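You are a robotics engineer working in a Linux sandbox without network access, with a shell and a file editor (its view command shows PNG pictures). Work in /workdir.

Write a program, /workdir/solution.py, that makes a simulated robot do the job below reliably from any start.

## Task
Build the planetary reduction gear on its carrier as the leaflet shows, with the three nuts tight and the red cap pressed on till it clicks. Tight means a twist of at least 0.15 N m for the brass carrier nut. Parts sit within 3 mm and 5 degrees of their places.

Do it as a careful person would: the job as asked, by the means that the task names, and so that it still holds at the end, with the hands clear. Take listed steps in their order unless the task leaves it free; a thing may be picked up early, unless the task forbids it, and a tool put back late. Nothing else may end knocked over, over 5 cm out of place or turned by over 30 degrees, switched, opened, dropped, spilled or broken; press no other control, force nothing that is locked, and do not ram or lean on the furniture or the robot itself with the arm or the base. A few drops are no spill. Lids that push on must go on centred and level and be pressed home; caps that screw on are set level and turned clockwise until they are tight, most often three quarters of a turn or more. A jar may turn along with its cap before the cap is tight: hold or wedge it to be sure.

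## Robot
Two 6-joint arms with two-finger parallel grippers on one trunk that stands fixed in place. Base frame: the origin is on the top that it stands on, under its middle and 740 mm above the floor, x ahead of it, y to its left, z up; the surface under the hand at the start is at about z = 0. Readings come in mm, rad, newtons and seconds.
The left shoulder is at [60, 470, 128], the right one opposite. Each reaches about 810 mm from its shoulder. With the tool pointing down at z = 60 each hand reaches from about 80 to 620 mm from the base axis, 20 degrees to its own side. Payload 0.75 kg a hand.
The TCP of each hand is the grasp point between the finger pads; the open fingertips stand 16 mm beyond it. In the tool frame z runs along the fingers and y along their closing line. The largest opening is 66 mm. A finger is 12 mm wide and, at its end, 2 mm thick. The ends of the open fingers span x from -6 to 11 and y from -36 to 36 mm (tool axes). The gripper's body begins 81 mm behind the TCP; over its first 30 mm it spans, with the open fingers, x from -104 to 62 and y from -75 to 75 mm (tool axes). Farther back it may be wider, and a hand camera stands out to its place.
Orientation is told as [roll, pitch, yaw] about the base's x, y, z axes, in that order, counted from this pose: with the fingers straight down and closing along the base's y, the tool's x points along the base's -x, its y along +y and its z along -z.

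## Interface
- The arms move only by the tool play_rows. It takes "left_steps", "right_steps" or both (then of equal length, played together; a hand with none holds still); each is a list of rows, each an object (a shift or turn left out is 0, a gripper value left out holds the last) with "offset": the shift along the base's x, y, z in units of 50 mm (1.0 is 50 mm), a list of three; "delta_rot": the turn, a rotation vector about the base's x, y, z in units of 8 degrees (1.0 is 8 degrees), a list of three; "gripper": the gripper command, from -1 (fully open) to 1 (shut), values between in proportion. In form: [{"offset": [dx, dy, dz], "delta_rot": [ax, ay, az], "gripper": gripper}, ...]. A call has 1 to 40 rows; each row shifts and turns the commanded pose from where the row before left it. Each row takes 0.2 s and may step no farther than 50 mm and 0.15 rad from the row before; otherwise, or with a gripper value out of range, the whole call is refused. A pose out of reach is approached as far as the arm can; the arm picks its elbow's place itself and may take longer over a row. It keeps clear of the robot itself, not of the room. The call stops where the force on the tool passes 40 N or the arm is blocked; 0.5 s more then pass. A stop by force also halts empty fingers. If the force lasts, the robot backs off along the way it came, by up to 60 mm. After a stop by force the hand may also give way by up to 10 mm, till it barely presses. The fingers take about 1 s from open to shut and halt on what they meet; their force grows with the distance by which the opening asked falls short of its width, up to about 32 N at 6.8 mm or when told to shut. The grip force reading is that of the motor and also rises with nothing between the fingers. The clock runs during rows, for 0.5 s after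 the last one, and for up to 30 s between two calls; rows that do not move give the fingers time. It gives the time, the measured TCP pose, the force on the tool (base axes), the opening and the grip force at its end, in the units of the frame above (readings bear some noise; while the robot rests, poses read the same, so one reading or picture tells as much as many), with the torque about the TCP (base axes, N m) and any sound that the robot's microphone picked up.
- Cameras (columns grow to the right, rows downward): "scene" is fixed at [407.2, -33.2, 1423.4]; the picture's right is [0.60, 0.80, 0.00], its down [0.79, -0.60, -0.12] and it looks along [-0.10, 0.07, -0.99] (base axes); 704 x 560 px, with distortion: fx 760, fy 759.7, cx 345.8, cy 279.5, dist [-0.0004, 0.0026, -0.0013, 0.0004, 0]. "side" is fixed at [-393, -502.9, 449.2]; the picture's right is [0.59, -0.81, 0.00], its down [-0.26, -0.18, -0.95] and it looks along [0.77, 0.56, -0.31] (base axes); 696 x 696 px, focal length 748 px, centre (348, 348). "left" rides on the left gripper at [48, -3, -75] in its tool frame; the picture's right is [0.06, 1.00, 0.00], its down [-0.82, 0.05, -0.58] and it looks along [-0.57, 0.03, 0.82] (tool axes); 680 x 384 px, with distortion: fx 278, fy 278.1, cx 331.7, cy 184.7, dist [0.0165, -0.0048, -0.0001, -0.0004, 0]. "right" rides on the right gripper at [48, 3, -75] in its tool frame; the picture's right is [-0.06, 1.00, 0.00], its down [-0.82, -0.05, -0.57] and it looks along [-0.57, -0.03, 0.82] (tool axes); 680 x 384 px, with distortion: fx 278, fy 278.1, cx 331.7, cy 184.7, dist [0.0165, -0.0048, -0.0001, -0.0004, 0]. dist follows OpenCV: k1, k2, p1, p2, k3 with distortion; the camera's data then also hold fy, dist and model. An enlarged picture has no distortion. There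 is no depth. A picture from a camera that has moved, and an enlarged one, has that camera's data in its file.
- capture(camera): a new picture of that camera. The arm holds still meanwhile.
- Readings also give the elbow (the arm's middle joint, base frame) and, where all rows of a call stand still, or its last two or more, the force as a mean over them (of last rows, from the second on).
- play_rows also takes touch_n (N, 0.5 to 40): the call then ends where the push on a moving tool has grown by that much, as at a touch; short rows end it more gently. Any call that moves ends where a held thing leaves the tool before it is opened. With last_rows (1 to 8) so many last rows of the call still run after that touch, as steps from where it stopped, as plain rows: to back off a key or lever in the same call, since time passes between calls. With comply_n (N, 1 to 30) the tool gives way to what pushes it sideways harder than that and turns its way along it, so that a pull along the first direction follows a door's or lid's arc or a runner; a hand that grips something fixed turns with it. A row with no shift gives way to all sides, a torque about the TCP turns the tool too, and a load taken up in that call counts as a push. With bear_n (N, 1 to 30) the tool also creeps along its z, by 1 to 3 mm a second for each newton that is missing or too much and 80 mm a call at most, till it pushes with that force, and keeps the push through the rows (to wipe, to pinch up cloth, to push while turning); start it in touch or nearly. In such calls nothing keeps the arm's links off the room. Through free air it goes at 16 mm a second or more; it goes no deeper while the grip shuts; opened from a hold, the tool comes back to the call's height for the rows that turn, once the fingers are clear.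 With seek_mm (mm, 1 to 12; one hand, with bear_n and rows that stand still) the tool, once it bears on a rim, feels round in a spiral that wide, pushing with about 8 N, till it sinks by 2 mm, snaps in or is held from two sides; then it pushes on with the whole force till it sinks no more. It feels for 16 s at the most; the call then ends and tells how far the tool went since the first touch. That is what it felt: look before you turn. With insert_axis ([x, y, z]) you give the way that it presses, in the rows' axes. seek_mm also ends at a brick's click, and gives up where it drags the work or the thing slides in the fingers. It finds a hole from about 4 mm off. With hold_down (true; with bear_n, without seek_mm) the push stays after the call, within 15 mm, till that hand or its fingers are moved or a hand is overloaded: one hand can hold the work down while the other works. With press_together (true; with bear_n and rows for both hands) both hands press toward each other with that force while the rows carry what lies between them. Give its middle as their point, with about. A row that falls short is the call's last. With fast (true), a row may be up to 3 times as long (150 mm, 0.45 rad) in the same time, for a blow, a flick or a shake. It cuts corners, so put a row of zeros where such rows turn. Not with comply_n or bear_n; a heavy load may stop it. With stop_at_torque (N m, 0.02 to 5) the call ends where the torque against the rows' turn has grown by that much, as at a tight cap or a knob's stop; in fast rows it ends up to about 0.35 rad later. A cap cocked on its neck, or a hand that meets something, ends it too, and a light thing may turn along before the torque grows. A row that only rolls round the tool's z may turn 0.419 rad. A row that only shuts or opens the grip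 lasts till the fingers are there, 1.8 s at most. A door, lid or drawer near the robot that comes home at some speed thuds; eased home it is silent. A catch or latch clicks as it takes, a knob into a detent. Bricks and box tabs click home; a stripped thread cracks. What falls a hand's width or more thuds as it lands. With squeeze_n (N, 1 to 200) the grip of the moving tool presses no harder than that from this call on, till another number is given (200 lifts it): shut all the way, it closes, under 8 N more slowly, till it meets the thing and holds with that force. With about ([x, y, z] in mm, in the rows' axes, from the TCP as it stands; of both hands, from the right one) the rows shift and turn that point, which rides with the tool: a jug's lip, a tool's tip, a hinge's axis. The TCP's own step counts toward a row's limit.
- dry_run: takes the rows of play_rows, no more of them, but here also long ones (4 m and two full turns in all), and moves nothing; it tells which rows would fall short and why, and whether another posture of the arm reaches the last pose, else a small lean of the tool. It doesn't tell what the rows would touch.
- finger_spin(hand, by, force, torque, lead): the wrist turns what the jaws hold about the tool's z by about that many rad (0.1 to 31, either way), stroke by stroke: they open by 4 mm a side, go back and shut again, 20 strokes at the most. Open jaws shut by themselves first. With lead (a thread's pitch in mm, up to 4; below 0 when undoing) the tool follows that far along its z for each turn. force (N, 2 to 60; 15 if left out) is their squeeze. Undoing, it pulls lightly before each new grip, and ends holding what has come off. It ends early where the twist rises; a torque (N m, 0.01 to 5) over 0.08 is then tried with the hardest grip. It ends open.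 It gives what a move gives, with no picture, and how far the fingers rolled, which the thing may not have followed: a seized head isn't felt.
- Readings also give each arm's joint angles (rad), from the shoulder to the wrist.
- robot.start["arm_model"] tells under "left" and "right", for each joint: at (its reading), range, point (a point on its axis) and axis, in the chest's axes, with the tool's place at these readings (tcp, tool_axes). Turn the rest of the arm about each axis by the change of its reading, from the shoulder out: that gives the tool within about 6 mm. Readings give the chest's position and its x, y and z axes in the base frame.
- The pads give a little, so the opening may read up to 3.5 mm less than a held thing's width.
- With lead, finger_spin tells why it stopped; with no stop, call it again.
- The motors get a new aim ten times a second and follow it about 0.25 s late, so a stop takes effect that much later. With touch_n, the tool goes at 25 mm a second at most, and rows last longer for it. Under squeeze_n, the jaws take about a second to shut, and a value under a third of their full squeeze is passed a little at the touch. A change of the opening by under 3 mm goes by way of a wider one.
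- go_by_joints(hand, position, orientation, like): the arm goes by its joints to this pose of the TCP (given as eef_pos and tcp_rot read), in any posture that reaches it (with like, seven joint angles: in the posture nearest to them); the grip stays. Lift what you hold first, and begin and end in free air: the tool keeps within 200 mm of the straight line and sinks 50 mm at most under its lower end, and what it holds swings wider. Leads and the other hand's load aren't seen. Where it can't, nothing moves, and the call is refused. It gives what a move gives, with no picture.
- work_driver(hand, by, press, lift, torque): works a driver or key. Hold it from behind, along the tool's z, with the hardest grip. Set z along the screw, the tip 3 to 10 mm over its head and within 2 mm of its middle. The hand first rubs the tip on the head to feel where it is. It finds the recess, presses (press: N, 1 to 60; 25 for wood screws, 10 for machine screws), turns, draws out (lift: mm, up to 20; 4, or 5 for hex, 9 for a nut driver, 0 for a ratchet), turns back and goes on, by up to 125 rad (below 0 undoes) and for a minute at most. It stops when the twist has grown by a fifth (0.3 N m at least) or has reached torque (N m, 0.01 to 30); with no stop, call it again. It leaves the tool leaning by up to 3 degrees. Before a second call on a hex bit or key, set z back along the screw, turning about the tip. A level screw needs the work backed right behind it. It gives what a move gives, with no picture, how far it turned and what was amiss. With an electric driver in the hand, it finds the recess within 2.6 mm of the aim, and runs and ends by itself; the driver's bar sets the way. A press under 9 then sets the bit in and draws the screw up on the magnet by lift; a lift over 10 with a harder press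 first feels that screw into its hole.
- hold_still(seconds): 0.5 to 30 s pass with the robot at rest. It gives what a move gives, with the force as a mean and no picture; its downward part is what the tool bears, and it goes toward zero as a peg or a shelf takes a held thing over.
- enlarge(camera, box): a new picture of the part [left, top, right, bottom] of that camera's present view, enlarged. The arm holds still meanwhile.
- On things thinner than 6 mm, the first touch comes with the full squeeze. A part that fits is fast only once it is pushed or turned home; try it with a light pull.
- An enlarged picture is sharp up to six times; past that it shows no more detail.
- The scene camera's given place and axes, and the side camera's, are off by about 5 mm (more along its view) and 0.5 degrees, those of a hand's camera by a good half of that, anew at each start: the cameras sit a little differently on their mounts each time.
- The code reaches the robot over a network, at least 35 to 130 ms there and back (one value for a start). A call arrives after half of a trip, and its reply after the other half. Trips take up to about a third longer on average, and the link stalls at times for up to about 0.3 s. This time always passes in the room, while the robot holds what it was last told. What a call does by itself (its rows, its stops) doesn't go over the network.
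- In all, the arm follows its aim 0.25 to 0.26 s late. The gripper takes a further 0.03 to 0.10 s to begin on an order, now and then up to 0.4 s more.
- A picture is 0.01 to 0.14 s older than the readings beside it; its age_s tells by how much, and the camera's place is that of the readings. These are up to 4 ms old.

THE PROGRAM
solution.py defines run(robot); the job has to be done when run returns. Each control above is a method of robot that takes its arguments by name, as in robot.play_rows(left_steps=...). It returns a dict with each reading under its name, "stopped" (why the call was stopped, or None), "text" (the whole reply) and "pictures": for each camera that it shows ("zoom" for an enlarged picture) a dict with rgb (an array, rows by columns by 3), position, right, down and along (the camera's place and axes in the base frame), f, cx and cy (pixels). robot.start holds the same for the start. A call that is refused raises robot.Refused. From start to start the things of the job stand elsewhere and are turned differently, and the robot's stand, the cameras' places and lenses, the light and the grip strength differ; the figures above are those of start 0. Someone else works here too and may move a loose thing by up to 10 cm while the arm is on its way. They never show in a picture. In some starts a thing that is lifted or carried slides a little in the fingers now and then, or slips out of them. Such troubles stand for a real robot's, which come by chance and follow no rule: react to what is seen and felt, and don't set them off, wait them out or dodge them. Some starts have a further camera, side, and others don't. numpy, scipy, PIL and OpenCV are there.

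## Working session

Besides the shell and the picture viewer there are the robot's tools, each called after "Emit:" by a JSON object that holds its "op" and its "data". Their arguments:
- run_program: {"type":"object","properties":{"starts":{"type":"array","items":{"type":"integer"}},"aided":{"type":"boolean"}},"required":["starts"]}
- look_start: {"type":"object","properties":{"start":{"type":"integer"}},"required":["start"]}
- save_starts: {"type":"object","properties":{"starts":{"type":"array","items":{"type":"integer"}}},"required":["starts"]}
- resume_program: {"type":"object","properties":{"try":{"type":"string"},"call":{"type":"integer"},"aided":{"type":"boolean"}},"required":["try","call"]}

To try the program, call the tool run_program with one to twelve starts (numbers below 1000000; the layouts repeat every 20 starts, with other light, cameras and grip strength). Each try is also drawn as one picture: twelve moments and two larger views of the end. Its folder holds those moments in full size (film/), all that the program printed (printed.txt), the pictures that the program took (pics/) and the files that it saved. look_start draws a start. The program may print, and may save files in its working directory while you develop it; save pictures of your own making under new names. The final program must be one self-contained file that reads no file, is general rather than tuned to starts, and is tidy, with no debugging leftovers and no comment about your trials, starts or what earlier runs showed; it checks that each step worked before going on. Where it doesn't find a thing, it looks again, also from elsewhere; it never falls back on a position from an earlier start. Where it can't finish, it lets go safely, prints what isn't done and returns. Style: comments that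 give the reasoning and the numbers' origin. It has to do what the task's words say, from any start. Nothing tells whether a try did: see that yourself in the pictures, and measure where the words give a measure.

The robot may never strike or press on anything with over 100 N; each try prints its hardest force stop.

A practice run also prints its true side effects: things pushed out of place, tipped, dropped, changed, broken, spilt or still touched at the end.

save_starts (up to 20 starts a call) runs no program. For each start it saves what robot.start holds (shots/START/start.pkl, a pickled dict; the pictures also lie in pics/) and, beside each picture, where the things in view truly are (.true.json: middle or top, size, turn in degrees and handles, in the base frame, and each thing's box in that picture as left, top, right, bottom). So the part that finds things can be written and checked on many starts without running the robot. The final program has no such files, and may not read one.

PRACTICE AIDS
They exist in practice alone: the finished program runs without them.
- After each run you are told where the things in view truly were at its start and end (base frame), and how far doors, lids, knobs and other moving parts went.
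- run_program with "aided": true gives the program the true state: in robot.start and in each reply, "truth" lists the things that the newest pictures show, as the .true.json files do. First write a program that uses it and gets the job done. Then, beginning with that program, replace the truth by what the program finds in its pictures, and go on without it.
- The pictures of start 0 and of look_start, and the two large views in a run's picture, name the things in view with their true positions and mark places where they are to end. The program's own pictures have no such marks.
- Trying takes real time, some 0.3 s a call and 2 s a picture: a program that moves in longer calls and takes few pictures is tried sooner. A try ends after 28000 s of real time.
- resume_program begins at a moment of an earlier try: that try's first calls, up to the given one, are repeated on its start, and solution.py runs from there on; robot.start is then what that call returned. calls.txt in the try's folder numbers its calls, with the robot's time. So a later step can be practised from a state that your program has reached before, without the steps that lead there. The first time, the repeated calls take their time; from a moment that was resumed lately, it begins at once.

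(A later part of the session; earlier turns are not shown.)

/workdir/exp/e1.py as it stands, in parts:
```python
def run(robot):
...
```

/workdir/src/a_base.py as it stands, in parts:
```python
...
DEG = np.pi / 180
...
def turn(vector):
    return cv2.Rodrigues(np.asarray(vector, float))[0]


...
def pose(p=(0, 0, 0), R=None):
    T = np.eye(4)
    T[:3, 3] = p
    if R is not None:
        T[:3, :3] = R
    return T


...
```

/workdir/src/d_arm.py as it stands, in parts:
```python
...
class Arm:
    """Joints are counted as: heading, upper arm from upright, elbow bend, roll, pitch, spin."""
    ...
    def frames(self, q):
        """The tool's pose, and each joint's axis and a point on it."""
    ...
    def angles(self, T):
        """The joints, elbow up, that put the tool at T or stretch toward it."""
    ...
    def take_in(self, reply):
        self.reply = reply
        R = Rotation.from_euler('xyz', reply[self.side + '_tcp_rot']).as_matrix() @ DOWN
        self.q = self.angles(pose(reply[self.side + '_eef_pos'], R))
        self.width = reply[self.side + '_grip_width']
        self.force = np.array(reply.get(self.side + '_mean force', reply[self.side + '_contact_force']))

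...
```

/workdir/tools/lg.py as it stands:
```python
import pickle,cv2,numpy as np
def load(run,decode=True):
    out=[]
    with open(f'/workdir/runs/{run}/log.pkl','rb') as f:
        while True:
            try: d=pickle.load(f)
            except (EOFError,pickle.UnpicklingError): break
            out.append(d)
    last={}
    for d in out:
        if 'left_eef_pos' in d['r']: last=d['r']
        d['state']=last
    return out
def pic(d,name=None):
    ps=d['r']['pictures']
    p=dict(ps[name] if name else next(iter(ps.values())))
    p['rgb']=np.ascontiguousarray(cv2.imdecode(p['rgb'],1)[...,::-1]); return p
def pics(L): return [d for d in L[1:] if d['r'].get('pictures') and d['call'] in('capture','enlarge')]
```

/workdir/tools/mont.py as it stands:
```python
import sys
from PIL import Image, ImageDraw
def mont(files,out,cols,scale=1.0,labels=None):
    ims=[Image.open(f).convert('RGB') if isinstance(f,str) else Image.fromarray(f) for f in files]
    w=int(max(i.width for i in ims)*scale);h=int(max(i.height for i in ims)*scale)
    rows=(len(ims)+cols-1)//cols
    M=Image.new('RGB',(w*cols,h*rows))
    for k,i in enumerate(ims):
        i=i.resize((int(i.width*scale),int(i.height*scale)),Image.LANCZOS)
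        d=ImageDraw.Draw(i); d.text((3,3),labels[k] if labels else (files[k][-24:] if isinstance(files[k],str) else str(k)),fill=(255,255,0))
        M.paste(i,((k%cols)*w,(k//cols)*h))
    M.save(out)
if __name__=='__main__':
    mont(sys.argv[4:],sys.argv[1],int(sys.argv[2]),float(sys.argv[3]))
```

Emit:
{"op": "run_program", "data": {"starts": [4,24,44,64]}}

```text
start 4: the program ran to its end; ended at 96 s after 59 calls; force stops 0; side effects: none; picture: runs/009_start4/film.png
truly, at the start (base frame, mm): planet pin middle [362.0, -235.0, 30.0], turned -45.0 degrees; brass planet washer middle [295.0, -55.0, 23.0], turned -90.0 degrees; needle roller cage middle [288.0, 310.0, 20.0], turned 88.0 degrees; planet gear middle [158.0, 215.0, 14.0], turned -123.0 degrees; planet pin middle [355.0, -270.0, 30.0], turned 84.0 degrees; brass planet washer middle [295.0, -113.0, 23.0], turned -90.0 degrees; needle roller cage middle [328.0, 388.0, 20.0], turned 63.0 degrees; planet gear middle [163.0, 310.0, 15.0], turned 110.0 degrees; planet pin middle [512.0, -171.0, 18.0], turned 167.0 degrees; brass planet washer middle [295.0, -171.0, 23.0], turned -90.0 degrees; needle roller cage middle [403.0, 345.0, 20.0], turned 33.0 degrees; planet gear middle [239.0, 198.0, 20.0], turned -20.0 degrees; copper thrust ring middle [420.0, 35.0, 23.0], turned -90.0 degrees; sun gear middle [420.0, 125.0, 29.0], turned -90.0 degrees; annulus gear middle [401.0, 236.0, 22.0], turned 96.0 degrees; carrier cover middle [403.0, -85.0, 30.0], turned -90.0 degrees
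truly, at the end (base frame, mm): planet pin middle [300.0, 80.0, 50.0], turned -92.0 degrees; brass planet washer middle [295.0, -55.0, 23.0], turned -90.0 degrees; needle roller cage middle [300.0, 79.0, 50.0], turned 75.0 degrees; planet gear middle [158.0, 215.0, 14.0], turned -123.0 degrees; planet pin middle [355.0, -270.0, 30.0], turned 84.0 degrees; brass planet washer middle [295.0, -113.0, 23.0], turned -90.0 degrees; needle roller cage middle [328.0, 388.0, 20.0], turned 63.0 degrees; planet gear middle [163.0, 310.0, 15.0], turned 110.0 degrees; planet pin middle [512.0, -171.0, 18.0], turned 167.0 degrees; brass planet washer middle [295.0, -171.0, 23.0], turned -90.0 degrees; needle roller cage middle [403.0, 345.0, 20.0], turned 33.0 degrees; planet gear middle [239.0, 198.0, 20.0], turned -20.0 degrees; copper thrust ring middle [420.0, 35.0, 23.0], turned -90.0 degrees; sun gear middle [420.0, 125.0, 29.0], turned -90.0 degrees; annulus gear middle [401.0, 236.0, 22.0], turned 96.0 degrees; carrier cover middle [403.0, -85.0, 30.0], turned -90.0 degrees

start 24: the program ran to its end; ended at 49 s after 30 calls; force stops 0; side effects: none; picture: runs/009_start24/film.png
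truly, at the start (base frame, mm): planet pin middle [362.0, -235.0, 30.0], turned -45.0 degrees; brass planet washer middle [295.0, -55.0, 23.0], turned -90.0 degrees; needle roller cage middle [288.0, 310.0, 20.0], turned 89.0 degrees; planet gear middle [157.0, 215.0, 14.0], turned -123.0 degrees; planet pin middle [355.0, -270.0, 30.0], turned 84.0 degrees; brass planet washer middle [295.0, -113.0, 23.0], turned -90.0 degrees; needle roller cage middle [328.0, 388.0, 20.0], turned 63.0 degrees; planet gear middle [163.0, 310.0, 15.0], turned 110.0 degrees; planet pin middle [512.0, -171.0, 18.0], turned 167.0 degrees; brass planet washer middle [295.0, -171.0, 23.0], turned -90.0 degrees; needle roller cage middle [403.0, 345.0, 20.0], turned 33.0 degrees; planet gear middle [239.0, 198.0, 20.0], turned -20.0 degrees; copper thrust ring middle [420.0, 35.0, 23.0], turned -90.0 degrees; sun gear middle [420.0, 125.0, 29.0], turned -90.0 degrees; annulus gear middle [401.0, 236.0, 22.0], turned 96.0 degrees; carrier cover middle [403.0, -85.0, 30.0], turned -90.0 degrees
truly, at the end (base frame, mm): planet pin middle [362.0, -235.0, 30.0], turned -45.0 degrees; brass planet washer middle [295.0, -55.0, 23.0], turned -90.0 degrees; needle roller cage middle [288.0, 310.0, 20.0], turned 89.0 degrees; planet gear middle [157.0, 215.0, 14.0], turned -123.0 degrees; planet pin middle [355.0, -270.0, 30.0], turned 84.0 degrees; brass planet washer middle [295.0, -113.0, 23.0], turned -90.0 degrees; needle roller cage middle [328.0, 388.0, 20.0], turned 63.0 degrees; planet gear middle [163.0, 310.0, 15.0], turned 110.0 degrees; planet pin middle [512.0, -171.0, 18.0], turned 167.0 degrees; brass planet washer middle [295.0, -171.0, 23.0], turned -90.0 degrees; needle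 roller cage middle [403.0, 345.0, 20.0], turned 33.0 degrees; planet gear middle [330.0, 173.0, 20.0], turned -20.0 degrees; copper thrust ring middle [420.0, 35.0, 23.0], turned -90.0 degrees; sun gear middle [420.0, 125.0, 29.0], turned -90.0 degrees; annulus gear middle [399.0, 239.0, 22.0], turned 96.0 degrees; carrier cover middle [403.0, -85.0, 30.0], turned -90.0 degrees

start 44: the program ran to its end; ended at 56 s after 36 calls; force stops 0; side effects: none; picture: runs/009_start44/film.png
truly, at the start (base frame, mm): planet pin middle [362.0, -235.0, 30.0], turned -45.0 degrees; brass planet washer middle [295.0, -55.0, 23.0], turned -90.0 degrees; needle roller cage middle [288.0, 310.0, 20.0], turned 89.0 degrees; planet gear middle [157.0, 215.0, 14.0], turned -123.0 degrees; planet pin middle [355.0, -270.0, 30.0], turned 84.0 degrees; brass planet washer middle [295.0, -113.0, 23.0], turned -90.0 degrees; needle roller cage middle [328.0, 388.0, 20.0], turned 63.0 degrees; planet gear middle [163.0, 310.0, 15.0], turned 110.0 degrees; planet pin middle [512.0, -171.0, 18.0], turned 167.0 degrees; brass planet washer middle [295.0, -171.0, 23.0], turned -90.0 degrees; needle roller cage middle [403.0, 345.0, 20.0], turned 33.0 degrees; planet gear middle [239.0, 198.0, 20.0], turned -20.0 degrees; copper thrust ring middle [420.0, 35.0, 23.0], turned -90.0 degrees; sun gear middle [420.0, 125.0, 29.0], turned -90.0 degrees; annulus gear middle [401.0, 236.0, 22.0], turned 96.0 degrees; carrier cover middle [403.0, -85.0, 30.0], turned -90.0 degrees
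truly, at the end (base frame, mm): planet pin middle [362.0, -235.0, 30.0], turned -45.0 degrees; brass planet washer middle [295.0, -55.0, 23.0], turned -90.0 degrees; needle roller cage middle [288.0, 310.0, 20.0], turned 89.0 degrees; planet gear middle [157.0, 215.0, 14.0], turned -123.0 degrees; planet pin middle [355.0, -270.0, 30.0], turned 84.0 degrees; brass planet washer middle [295.0, -113.0, 23.0], turned -90.0 degrees; needle roller cage middle [328.0, 388.0, 20.0], turned 63.0 degrees; planet gear middle [163.0, 310.0, 15.0], turned 110.0 degrees; planet pin middle [512.0, -171.0, 18.0], turned 167.0 degrees; brass planet washer middle [295.0, -171.0, 23.0], turned -90.0 degrees; needle roller cage middle [403.0, 345.0, 20.0], turned 33.0 degrees; planet gear middle [239.0, 198.0, 20.0], turned -20.0 degrees; copper thrust ring middle [260.0, 80.0, 44.0], turned -86.0 degrees; sun gear middle [420.0, 125.0, 29.0], turned -90.0 degrees; annulus gear middle [401.0, 236.0, 22.0], turned 96.0 degrees; carrier cover middle [403.0, -85.0, 30.0], turned -90.0 degrees

start 64: the program ran to its end; ended at 36 s after 22 calls; force stops 0; side effects: none; picture: runs/009_start64/film.png
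truly, at the start (base frame, mm): planet pin middle [362.0, -235.0, 30.0], turned -45.0 degrees; brass planet washer middle [295.0, -55.0, 23.0], turned -90.0 degrees; needle roller cage middle [288.0, 310.0, 20.0], turned 89.0 degrees; planet gear middle [157.0, 215.0, 14.0], turned -123.0 degrees; planet pin middle [355.0, -270.0, 30.0], turned 84.0 degrees; brass planet washer middle [295.0, -113.0, 23.0], turned -90.0 degrees; needle roller cage middle [328.0, 388.0, 20.0], turned 63.0 degrees; planet gear middle [163.0, 310.0, 15.0], turned 110.0 degrees; planet pin middle [512.0, -171.0, 18.0], turned 167.0 degrees; brass planet washer middle [295.0, -171.0, 23.0], turned -90.0 degrees; needle roller cage middle [403.0, 345.0, 20.0], turned 33.0 degrees; planet gear middle [239.0, 198.0, 20.0], turned -20.0 degrees; copper thrust ring middle [420.0, 35.0, 23.0], turned -90.0 degrees; sun gear middle [420.0, 125.0, 29.0], turned -90.0 degrees; annulus gear middle [401.0, 236.0, 22.0], turned 96.0 degrees; carrier cover middle [403.0, -85.0, 30.0], turned -90.0 degrees
truly, at the end (base frame, mm): planet pin middle [362.0, -235.0, 30.0], turned -45.0 degrees; brass planet washer middle [295.0, -55.0, 23.0], turned -90.0 degrees; needle roller cage middle [288.0, 310.0, 20.0], turned 89.0 degrees; planet gear middle [157.0, 215.0, 14.0], turned -123.0 degrees; planet pin middle [355.0, -270.0, 30.0], turned 84.0 degrees; brass planet washer middle [295.0, -113.0, 23.0], turned -90.0 degrees; needle roller cage middle [328.0, 388.0, 20.0], turned 63.0 degrees; planet gear middle [163.0, 310.0, 15.0], turned 110.0 degrees; planet pin middle [512.0, -171.0, 18.0], turned 167.0 degrees; brass planet washer middle [295.0, -171.0, 23.0], turned -90.0 degrees; needle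 roller cage middle [403.0, 345.0, 20.0], turned 33.0 degrees; planet gear middle [239.0, 198.0, 20.0], turned -20.0 degrees; copper thrust ring middle [420.0, 35.0, 23.0], turned -90.0 degrees; sun gear middle [420.0, 125.0, 29.0], turned -90.0 degrees; annulus gear middle [401.0, 236.0, 22.0], turned 96.0 degrees; carrier cover middle [264.0, 73.0, 93.0], turned -76.0 degrees
```

```bash
cd /workdir && for k in 4 24 44 64; do echo == $k; cat runs/009_start$k/out.txt | cut -c1-170; done; cat > tools/vs.py <<'E'
import sys,glob; sys.path.insert(0,'/workdir/tools')
from mont import mont; import cv2
cols,scale=int(sys.argv[1]),float(sys.argv[2]); ims=[]; labs=[]
for a in sys.argv[3:]:
    run,*rs=a.split(','); fs=sorted(glob.glob(f'/workdir/runs/{run}/v*.jpg'))
    idx=[]
    for r in rs or [':']:
        if ':' in r: i,j=r.split(':'); idx+=list(range(len(fs)))[int(i or 0):int(j or len(fs))]
        else: idx.append(int(r))
    for i in idx: ims.append(cv2.imread(fs[i])[...,::-1]); labs.append(f'{run[4:]} {i}')
mont(ims,'/workdir/view/a.png',cols,scale,labs)
E
python tools/vs.py 4 0.68 009_start24,0:3,4:8 009_start64 009_start4,6:13
```

```text
== 4
1 go err [ 0.49 -0.54 -0.11] F [4.5 2.3 2. ] w 66.1 g 0.1  
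2 go err [-0.01 -0.54  0.33] F [ 4.4 -0.6  2.1] w 66.1 g 0.1  
3 go err [-0.7   0.44 -1.05] F [ 0.8 -0.2  2. ] w 66.1 g 0.1  
4 spot pin before 0.68 [-0.06 -0.25 -0.46 -0.13  0.08  0.  ] [ 355.64 -238.75   11.54]
6 down err [-0.54  1.48  0.04] F [1.2 0.9 2.3] w 24.3 g 0.0  
7 shut err [-0.96  1.41 -1.07] F [-0.7   0.49  3.46] w 10.6 g 20.2  
8 lifted err [-1.27  0.78 -2.12] F [ 0.8  0.5 -3.6] w 10.6 g 20.2  
9 spot pin held 0.75 [-1.51  1.37  0.28  0.28  0.84 -0.  ] [ 353.77 -238.22   50.78]
10 go err [-0.05 -0.5  -0.96] F [0.3 0.1 2.1] w 10.6 g 20.0  
11 spot pin over 0.79 [-0.05 -0.05  0.17  0.03 -0.1   0.  ] [334.92  -5.79  41.24]
12 put -2 err [ 0.13 -0.18  1.92] F [-0.2 -0.8  6.9] w 10.6 g 20.2  
13 spot pin down 0.55 [-0.79 -0.15  0.49  0.04  0.88 -0.  ] [334.63  -5.96  12.43]
14 open err [-0.49 -1.18 -6.06] F [0.29 1.11 2.12] w 18.6 g 0.1  
17 spot pin after 0.7 [-0.51 -0.71  0.46 -0.55  1.12  0.  ] [335.07  -5.87  12.46]
18 go err [-0.61 -0.42  0.29] F [4.6 0.9 2.7] w 66.1 g 0.0  
19 go err [-1.38 -0.63 -4.64] F [  7.6 -11.5   0.6] w 66.1 g 0.0  
20 spot pin before 0.63 [ 0.69  0.29 -0.37  0.31 -0.22  0.  ] [335.41  -5.21  12.07]
22 down err [ 1.36  1.17 -1.45] F [ 1.4 -1.3  1.8] w 23.6 g 0.0  
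23 shut err [ 1.99  2.47 -3.24] F [ 0.38 -0.27  3.02] w 10.6 g 19.0  
24 lifted err [-0.24  0.71 -0.93] F [ 0.   0.5 -3.2] w 10.6 g 18.4  
25 spot pin held 0.71 [ 3.41  0.19 -0.38  0.63 -0.68  0.  ] [335.58  -4.7   54.  ]
26 go err [ 1.42  1.55 -0.68] F [-0.3 -1.7  2.9] w 10.6 g 18.3  
27 spot pin over 0.55 [ 0.02  0.06 -0.32  0.3   0.06 -0.  ] [300.07  78.72  55.04]
28 carrier 0.67 [ 0.28  0.11 -0.11 -0.02 -0.1   0.07]
29 put 14 err [ 0.3  -0.39  1.21] F [0.9 0.3 3. ] w 10.6 g 18.3  
30 put 8 err [ 0.79 -0.03  1.51] F [-0.1 -1.   3.9] w 10.6 g 18.5  
31 put 4 err [ 0.36 -0.34  0.08] F [-0.8 -0.1  2.2] w 10.6 g 17.8  
32 put 0 err [ 0.25 -0.05  0.47] F [-0.3 -1.8  5.7] w 10.6 g 18.8  
33 put -3 err [ 0.45 -0.16  3.38] F [-0.6 -0.3 11.2] w 10.6 g 19.1  
34 put -6 err [ 0.34 -0.36  6.17] F [-1.6  0.6 11.1] w 10.6 g 18.2  
35 spot pin down 0.42 [ 0.64 -4.88 -2.54 -4.77 -0.95  0.  ] [295.97  73.75  28.63]
36 open err [ 1.12 -0.67 -5.96] F [-0.26 -0.57  4.11] w 18.6 g 0.0  
39 spot pin after 0.59 [-0.54 -2.39 -0.79 -2.66  1.69 -0.02] [296.63  76.43  30.22]
40 go err [1.6  0.52 0.18] F [ 0.9 -0.1  2.7] w 66.1 g 0.1  
41 spot cage before 0.75 [-0.53  0.04  1.52 -0.27 -0.15  0.  ] [288.87 307.74  13.52]
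43 down err [-0.14 -0.38 -0.39] F [ 0.5 -0.2  1.7] w 30.8 g 0.1  
44 shut err [-0.63 -0.5  -1.29] F [0.53 0.15 2.26] w 16.7 g 19.6  
45 lifted err [-0.09  0.24 -0.48] F [-0.3 -0.1 -3.3] w 16.7 g 20.1  
46 spot cage held 0.83 [-0.29 -0.69 -0.29 -0.27 -0.47 -0.  ] [289.04 307.83  54.05]
47 go err [-0.7 -1.1  0.1] F [ 0.4 -0.8  2. ] w 16.7 g 19.6  
48 spot cage over 0.78 [-0.03  0.03  0.06  0.02 -0.01 -0.  ] [297.69  76.24  86.22]
49 carrier 0.65 [ 0.1   0.13  0.05 -0.02 -0.04 -0.04]
50 put 30 err [-0.55 -0.15  0.68] F [ 0.8 -0.7  2.1] w 16.7 g 19.9  
51 put 22 err [-0.28 -0.3   0.48] F [ 0.8 -0.4  2. ] w 16.7 g 19.2  
52 put 15 err [-0.2  -0.03  0.17] F [ 0.5 -1.8  1.7] w 16.7 g 20.0  
53 put 8 err [-0.34 -0.25 -0.67] F [ 1.1 -2.6  2.3] w 16.7 g 19.6  
54 put -1 err [-0.67 -0.69  2.73] F [-0.1  0.3  7.2] w 16.3 g 18.8  
55 spot cage down 0.47 [-0.16  0.3   0.07  0.29 -0.55  0.  ] [297.81  77.05  42.92]
56 open err [-0.27 -0.51 -0.36] F [ 0.23 -0.48  3.31] w 24.3 g 0.2  
59 spot cage after 0.63 [-0.81 -0.82  2.04 -0.3  -0.66  0.  ] [297.8   76.68  43.16]
== 24
1 go err [ 0.31  0.48 -0.2 ] F [3.7 2.  2.1] w 66.0 g 0.0  
2 go err [-0.21  1.38  1.42] F [ 4.8 -2.6  2.9] w 66.0 g 0.1  
3 go err [ 0.71 -0.88 -2.37] F [-1.5  0.9  1.2] w 66.0 g 0.1  
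4 spot annulus before 0.76 [ 0.2   0.23  0.4  -0.12 -0.08  0.18] [401.58 232.55  12.4 ]
6 down err [-0.85  0.85  0.97] F [ 1.4 -1.3  2.4] w 21.4 g 0.1  
7 shut err [-0.87  0.44  0.36] F [ 0.65 -0.37  5.06] w 9.1 g 32.2  
8 lifted err [-2.96  1.71 -7.59] F [ 0.2  0.4 -8.6] w 9.1 g 32.6  
9 spot annulus held 0.7 [ 0.68  0.68 -0.97  0.65 -0.09  0.54] [399.78 234.79  27.84]
10 spot annulus later 0.71 [ 0.1  -0.01 -0.12  0.03 -0.11 -0.01] [399.88 234.79  27.72]
11  err [401.91 295.94  32.39] F [-3.3  3.5 17.7] w 9.1 g 32.4  
15 go err [ 0.55 -0.98 -0.44] F [-0.2 -0.8  2.4] w 66.0 g 0.0  
16 spot planet before 0.95 [ 0.16  0.35  0.09 -0.01 -0.07  0.06] [239.15 196.86  12.09]
18 down err [ 0.31 -0.17 -0.11] F [ 1.  -1.3  2.5] w 52.0 g 0.1  
19 shut err [ 0.31  0.01 -0.7 ] F [ 0.67 -0.58  2.14] w 38.7 g 18.4  
20 lifted err [ 0.82 -0.8   0.78] F [-0.4 -0.6 -3.7] w 38.7 g 19.0  
21 spot planet held 0.88 [-0.15  0.46 -0.03  0.21 -0.05 -0.01] [239.47 196.4   53.52]
22 go err [-0.07  1.74 -3.19] F [ 0.9 -0.5  0.9] w 38.7 g 18.6  
23 spot planet over 0.8 [ 0.02  0.02  0.03  0.02 -0.09  0.03] [329.93 171.93  38.85]
24 put -2 err [-0.57  0.7   2.1 ] F [-0.5  0.7  9.3] w 38.7 g 18.2  
25 spot planet down 0.83 [-0.07  0.02  0.09 -0.07  0.04  0.03] [329.24 170.77  12.21]
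26 open err [-1.76 -1.86 -1.49] F [-1.03 -1.19  8.05] w 46.5 g 0.1  
29 spot planet after 0.89 [-0.64  0.3   0.01 -0.09  0.01  0.1 ] [329.35 170.28  12.01]
== 44
1 go err [ 0.94 -1.2  -0.11] F [3.3 1.1 2.5] w 66.0 g 0.1  
2 go err [ 0.12 -0.05  1.89] F [ 4.  -2.   1.9] w 66.0 g 0.0  
3 go err [-0.68  1.06 -6.38] F [ 2.  -1.4  2. ] w 66.0 g 0.0  
4 spot thrust ring before 0.82 [ 0.33  0.41 -0.1  -0.02 -0.1  -0.  ] [418.03  31.61  20.9 ]
6 down err [ 0.44 -1.56 -3.53] F [ 1.  -0.3  1.7] w 46.9 g 0.1  
7 shut err [-0.26 -1.53 -4.06] F [ 0.66 -1.33  4.09] w 33.7 g 18.9  
8 lifted err [ 0.8   1.62 -2.88] F [-0.6 -0.6 -3.9] w 33.7 g 19.3  
9 spot thrust ring held 0.79 [-0.79 -0.83  0.02  0.08  0.24 -0.  ] [418.3   33.99  62.11]
10 go err [0.46 1.74 0.24] F [-0.4 -1.9  2.6] w 33.7 g 19.2  
11 spot thrust ring over 0.78 [ 0.03  0.01 -0.01  0.06 -0.41  0.  ] [370.49 131.74  44.73]
12 put 0 err [ 0.33 -0.55  3.76] F [-0.5  0.2 12.3] w 33.7 g 19.3  
13 spot thrust ring down 0.65 [ 0.06 -0.1  -0.27 -0.15  0.01 -0.  ] [370.47 129.38  17.98]
14 open err [-2.04 -3.11  4.02] F [-1.42  0.41 10.51] w 41.5 g 0.1  
17 spot thrust ring after 0.83 [-0.64 -1.63 -2.55 -0.35 -0.16  0.  ] [369.36 128.37  11.95]
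18 go err [-0.98 -1.02 -0.36] F [ 1.6 -0.7  2.3] w 66.0 g 0.0  
19 spot thrust ring before 0.83 [ 0.27 -0.02 -0.02 -0.07 -0.05  0.  ] [369.63 128.34  11.98]
21 down err [0.78 0.33 1.2 ] F [ 0.5 -0.2  6.9] w 47.6 g 0.0  
22 shut err [0.68 0.34 1.2 ] F [-0.51  0.14  5.5 ] w 33.7 g 18.3  
23 lifted err [-0.69 -0.74 -2.81] F [-0.7 -0.4 -3.5] w 33.7 g 18.5  
24 spot thrust ring held 0.71 [ 0.5   0.81  0.12  0.45 -0.52  0.  ] [368.68 128.12  48.11]
25 go err [-1.47  0.69  0.73] F [ 0.8 -0.8  2.3] w 33.7 g 18.4  
26 spot thrust ring over 0.69 [ 0.02 -0.03 -0.04 -0.26 -0.29 -0.  ] [257.06  78.64 103.74]
27 carrier 0.73 [ 0.15  0.38  0.03  0.06 -0.04  0.06]
28 put 54 err [-0.1   0.12  0.07] F [ 0.4 -1.   2.4] w 33.7 g 18.6  
29 put 46 err [ 0.37 -0.32 -0.46] F [-1.1 -1.1  1.4] w 33.7 g 18.5  
30 put 42 err [ 0.45 -0.44 -0.87] F [-0.1 -0.9  1.9] w 33.7 g 18.2  
31 put 25 err [ 0.49 -0.12  0.7 ] F [-0.2 -0.5  1.4] w 33.7 g 18.6  
32 spot thrust ring down 0.52 [ 0.02 -0.01  0.12 -0.37 -0.1  -0.  ] [259.25  78.16  66.87]
33 open err [ 0.58 -0.31 25.09] F [ 0.2  -0.79  1.96] w 41.8 g 0.1  
36 spot thrust ring after 0.65 [-0.19  0.08  0.4  -0.36 -0.41  0.  ] [258.48  78.4   41.46]
== 64
1 go err [-0.84 -1.31 -0.62] F [3.8 1.2 2.9] w 66.0 g 0.1  
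2 go err [ 0.39 -1.85  0.17] F [0.4 0.4 2.7] w 66.0 g 0.0  
3 go err [-0.99  0.17 -3.3 ] F [ 1.2 -1.4  2.8] w 66.0 g 0.0  
4 spot cover before 0.58 [-0.38  0.8  -0.85  0.21  0.31  0.25] [398.33 -87.99  20.15]
6 down err [ 0.95  0.65 -1.55] F [-0.5 -1.2  4.1] w 53.0 g 0.0  
7 shut err [ 0.55 -0.68 -1.84] F [ 1.18 -1.61  4.78] w 40.9 g 22.7  
8 lifted err [ -2.04   6.13 -21.61] F [ 0.5 -0.7 -9.2] w 38.8 g 23.0  
9 spot cover held 0.31 [ 1.68 -2.45 -1.63 -1.7  -1.14 -4.45] [396.68 -82.68  23.49]
10 go err [-0.98  2.8  -7.4 ] F [ 1.1 -0.4 -2.4] w 38.8 g 23.1  
11 spot cover over 0.33 [ 0.01  0.04 -0.06  0.09 -0.08  0.36] [256.84  80.98  89.08]
12 carrier 0.6 [-0.14  0.56  0.16  0.03 -0.   -0.04]
13 put 26 err [-0.52  1.6  -2.91] F [-1.2 -0.9 -1.8] w 38.8 g 22.9  
14 put 20 err [0.16 0.41 1.84] F [-1.2  1.3  5.8] w 38.8 g 22.9  
15 put 14 err [ 1.12 -1.75  7.64] F [-0.9  3.6 10.4] w 38.8 g 23.3  
16 put 8 err [ 2.39 -4.05 12.86] F [-1.2  2.7 13.7] w 38.8 g 23.5  
17 put -3 err [ 2.89 -5.96 23.71] F [-4.3  9.5 24.6] w 38.8 g 23.2  
18 spot cover down 0.35 [-0.58  0.93  0.66  2.14  1.57 -0.68] [260.99  71.95  82.46]
19 open err [-0.11 -8.13 20.82] F [-5.05  7.94 22.86] w 46.5 g 0.0  
22 spot cover after 0.1 [ 4.99  0.89 -4.4   6.12 -7.36 -5.15] [262.86  79.1   56.39]
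```

View /workdir/view/a.png

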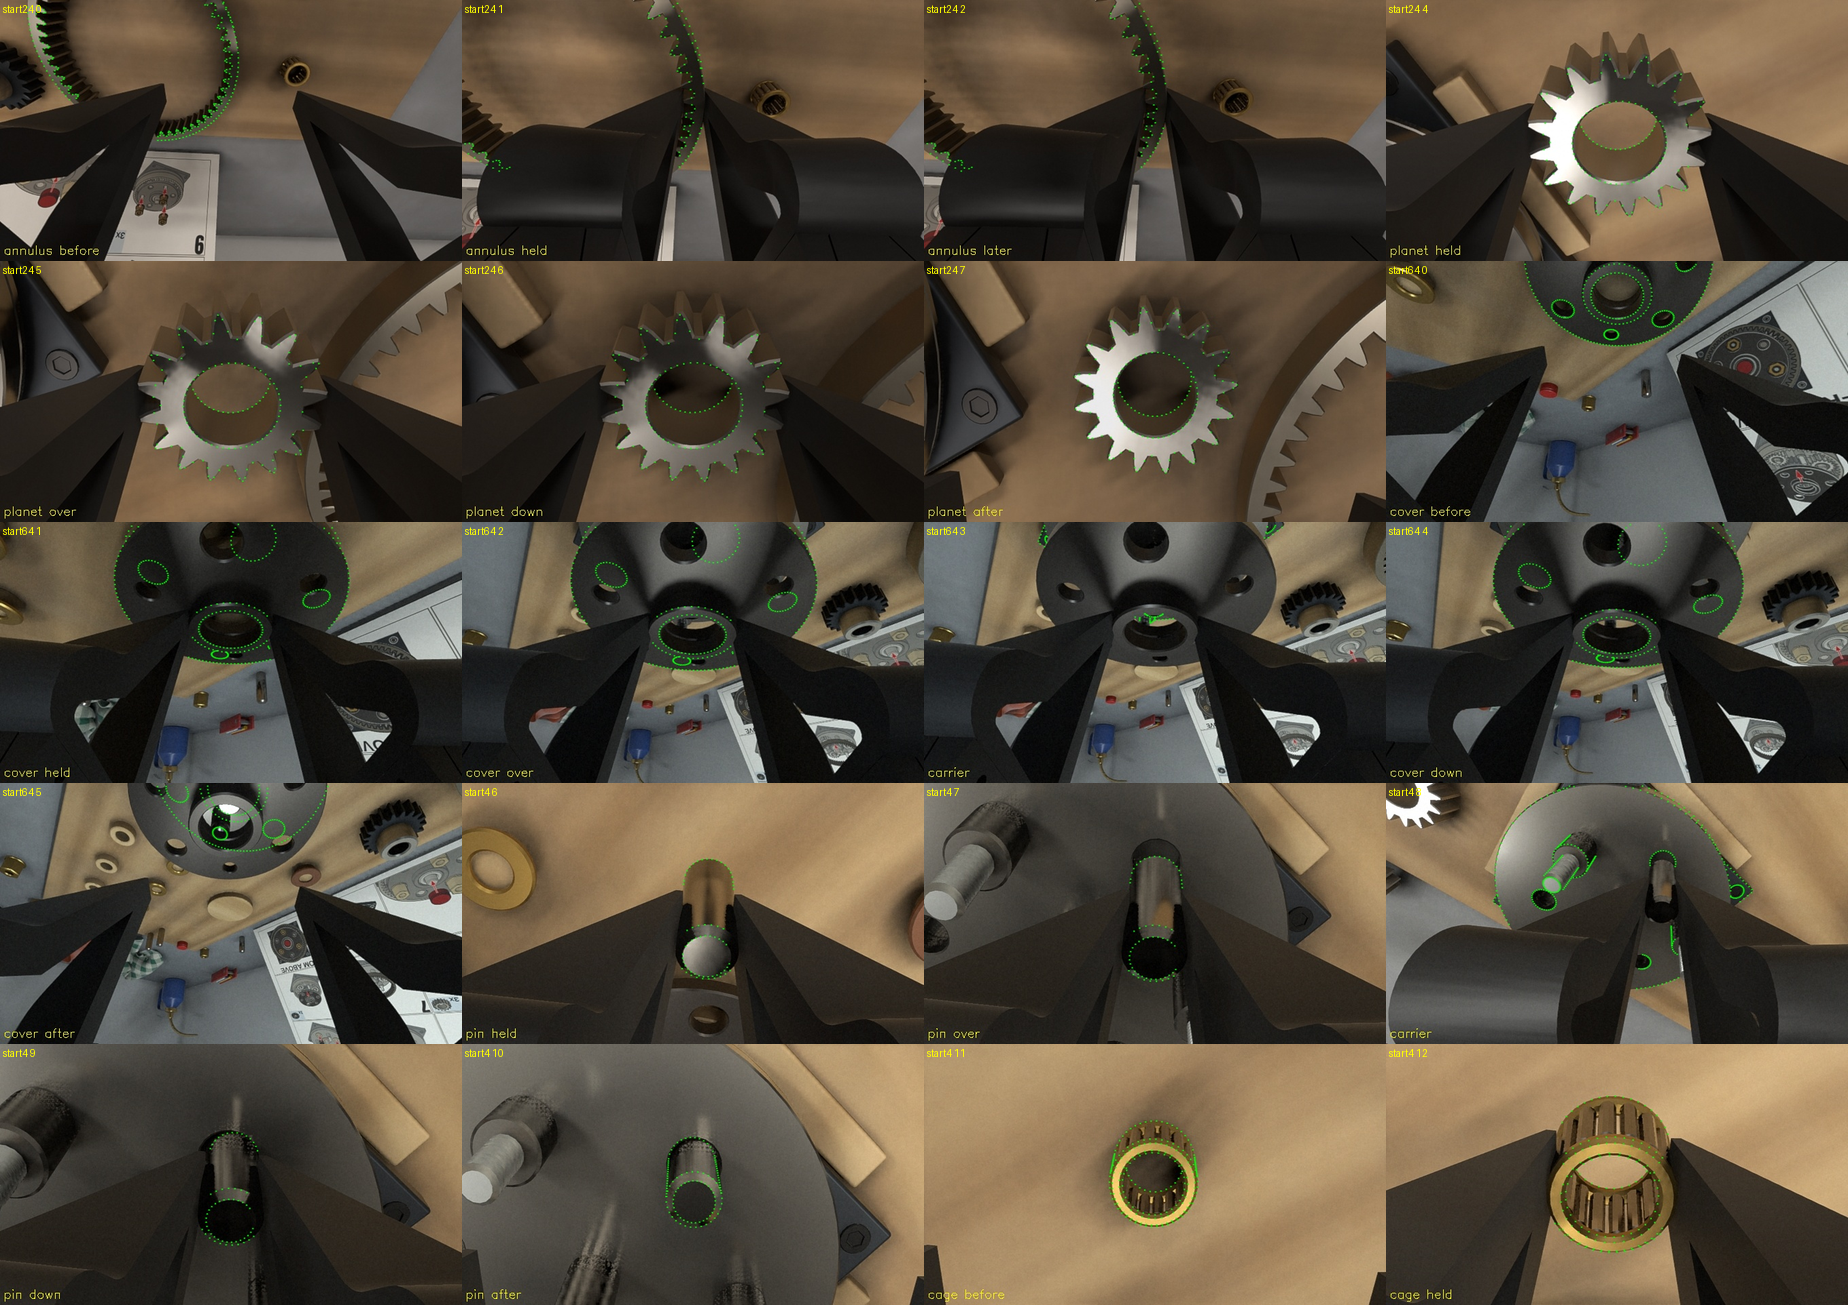

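```bash
cd /workdir && cat > /tmp/k.py <<'E'
import sys; sys.path.insert(0,'/workdir/tools')
from lg import *
for f in ('src/a_base.py','src/b_vision.py','src/d_arm.py'): exec(open('/workdir/'+f).read())
np.set_printoptions(precision=2,suppress=True,linewidth=200)
class Rb: pass
D=[]
for run in sys.argv[1:]:
    LL=load(run); r=Rb(); r.start=dict(LL[0]['r']); r.start['pictures']={n:pic(LL[0],n) for n in LL[0]['r']['pictures']}
    for side in('left','right'):
        a=Arm(r,side); C=a.frames(a.q)[0]; rows=[]
        for d in LL[1:]:
            if d['call']!='play_rows' or side+'_steps' not in d['kw']: continue
            for row in d['kw'][side+'_steps']: C=pose(C[:3,3]+50*np.array(row['offset']),turn(np.array(row['delta_rot'])*8*DEG)@C[:3,:3])
            a.take_in(d['r']); T,ax,pt=a.frames(a.q); F=np.array(d['r'][side+'_contact_force']); M=np.array(d['r'][side+'_wrist_torque'])
            tau=np.cross(ax,(T[:3,3]-pt)/1000)@F+ax@M
            rows.append((d['n'],(a.angles(C)-a.q)*1000,tau,a.q.copy()))
        if len(rows)>8:
            if run==sys.argv[1]:
                for n,e,t,q in rows: print(n,e,t)
            for (n0,e0,t0,q0),(n1,e1,t1,q1) in zip(rows,rows[1:]):
                if np.abs(q1-q0).max()<.25: D.append((e1-e0,t1-t0))
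E_,T_=np.array([d[0] for d in D]),np.array([d[1] for d in D])
for j in range(6):
    k=-(T_[:,j]@E_[:,j])/(E_[:,j]@E_[:,j]); k2=-(T_[:,j]@T_[:,j])/(T_[:,j]@E_[:,j]); print(j,round(k*1000),round(k2*1000),'res mrad',np.std(E_[:,j]+T_[:,j]/k2).round(2),'sd',E_[:,j].std().round(1))
E
python /tmp/k.py 009_start64 009_start24 009_start4 009_start44
```

```text
2 [ 2.57  8.07  3.26 -4.23 -2.51  5.69] [ 0.04 -0.6  -0.75  0.12  0.06  0.09]
3 [ -2.97   3.93 -18.68   5.04  13.93  -6.74] [ 0.22 -1.76 -1.37  0.04 -0.49 -0.03]
5 [ -2.42   2.21 -20.08   0.76  15.8   -3.02] [ 0.03 -1.9  -1.54  0.   -0.58  0.02]
6 [ -3.21   1.64 -11.64  -2.58   5.79  -3.47] [-0.76 -2.59 -1.65 -0.18 -0.4   0.05]
7 [ -1.83   4.22 -20.86  -2.07  22.68  -1.5 ] [ 0.14 -2.43 -1.57  0.12 -0.48  0.08]
8 [  3.72 -41.47 -56.11  -1.32  22.73   5.98] [ 0.05  5.77  3.26 -0.    0.61 -0.03]
10 [ -0.12  -2.54 -16.96  -6.54   5.42   4.79] [0.31 1.19 0.77 0.07 0.23 0.03]
13 [ 4.5  -2.01 -9.98 -1.16 -5.    2.85] [-0.56  0.84  0.62 -0.23  0.15 -0.06]
14 [-1.24  5.19 -5.27 -5.41 -7.11 -0.28] [-0.2  -2.2  -1.26 -0.04  0.06 -0.  ]
15 [-2.05 13.3   1.4  -2.68 -6.6  -5.41] [ 0.38 -4.13 -2.27  0.24  0.05  0.04]
16 [-2.96 23.29  0.2  -5.03  8.58 -6.7 ] [-0.04 -5.65 -3.74  0.36 -0.49  0.19]
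17 [  0.78  43.49   7.89 -15.75   0.27   1.44] [  0.31 -10.16  -5.23   0.58  -0.1    0.14]
19 [  9.08  43.39   6.79 -17.59   5.7    6.58] [-0.33 -9.28 -4.8   0.43 -0.12  0.1 ]
20 [  4.62  -8.94 -26.64   0.04  10.16   1.53] [-0.22  1.15  1.04 -0.11  0.16 -0.03]
21 [  4.32  -8.6  -22.52   1.14   4.82   0.26] [-0.09  1.    1.09 -0.05  0.24  0.01]
0 31 280 res mrad 3.89 sd 4.1
1 152 192 res mrad 7.09 sd 15.5
2 126 257 res mrad 6.16 sd 8.5
3 16 141 res mrad 3.28 sd 3.5
4 32 139 res mrad 5.9 sd 6.8
5 7 36 res mrad 4.01 sd 4.5
```

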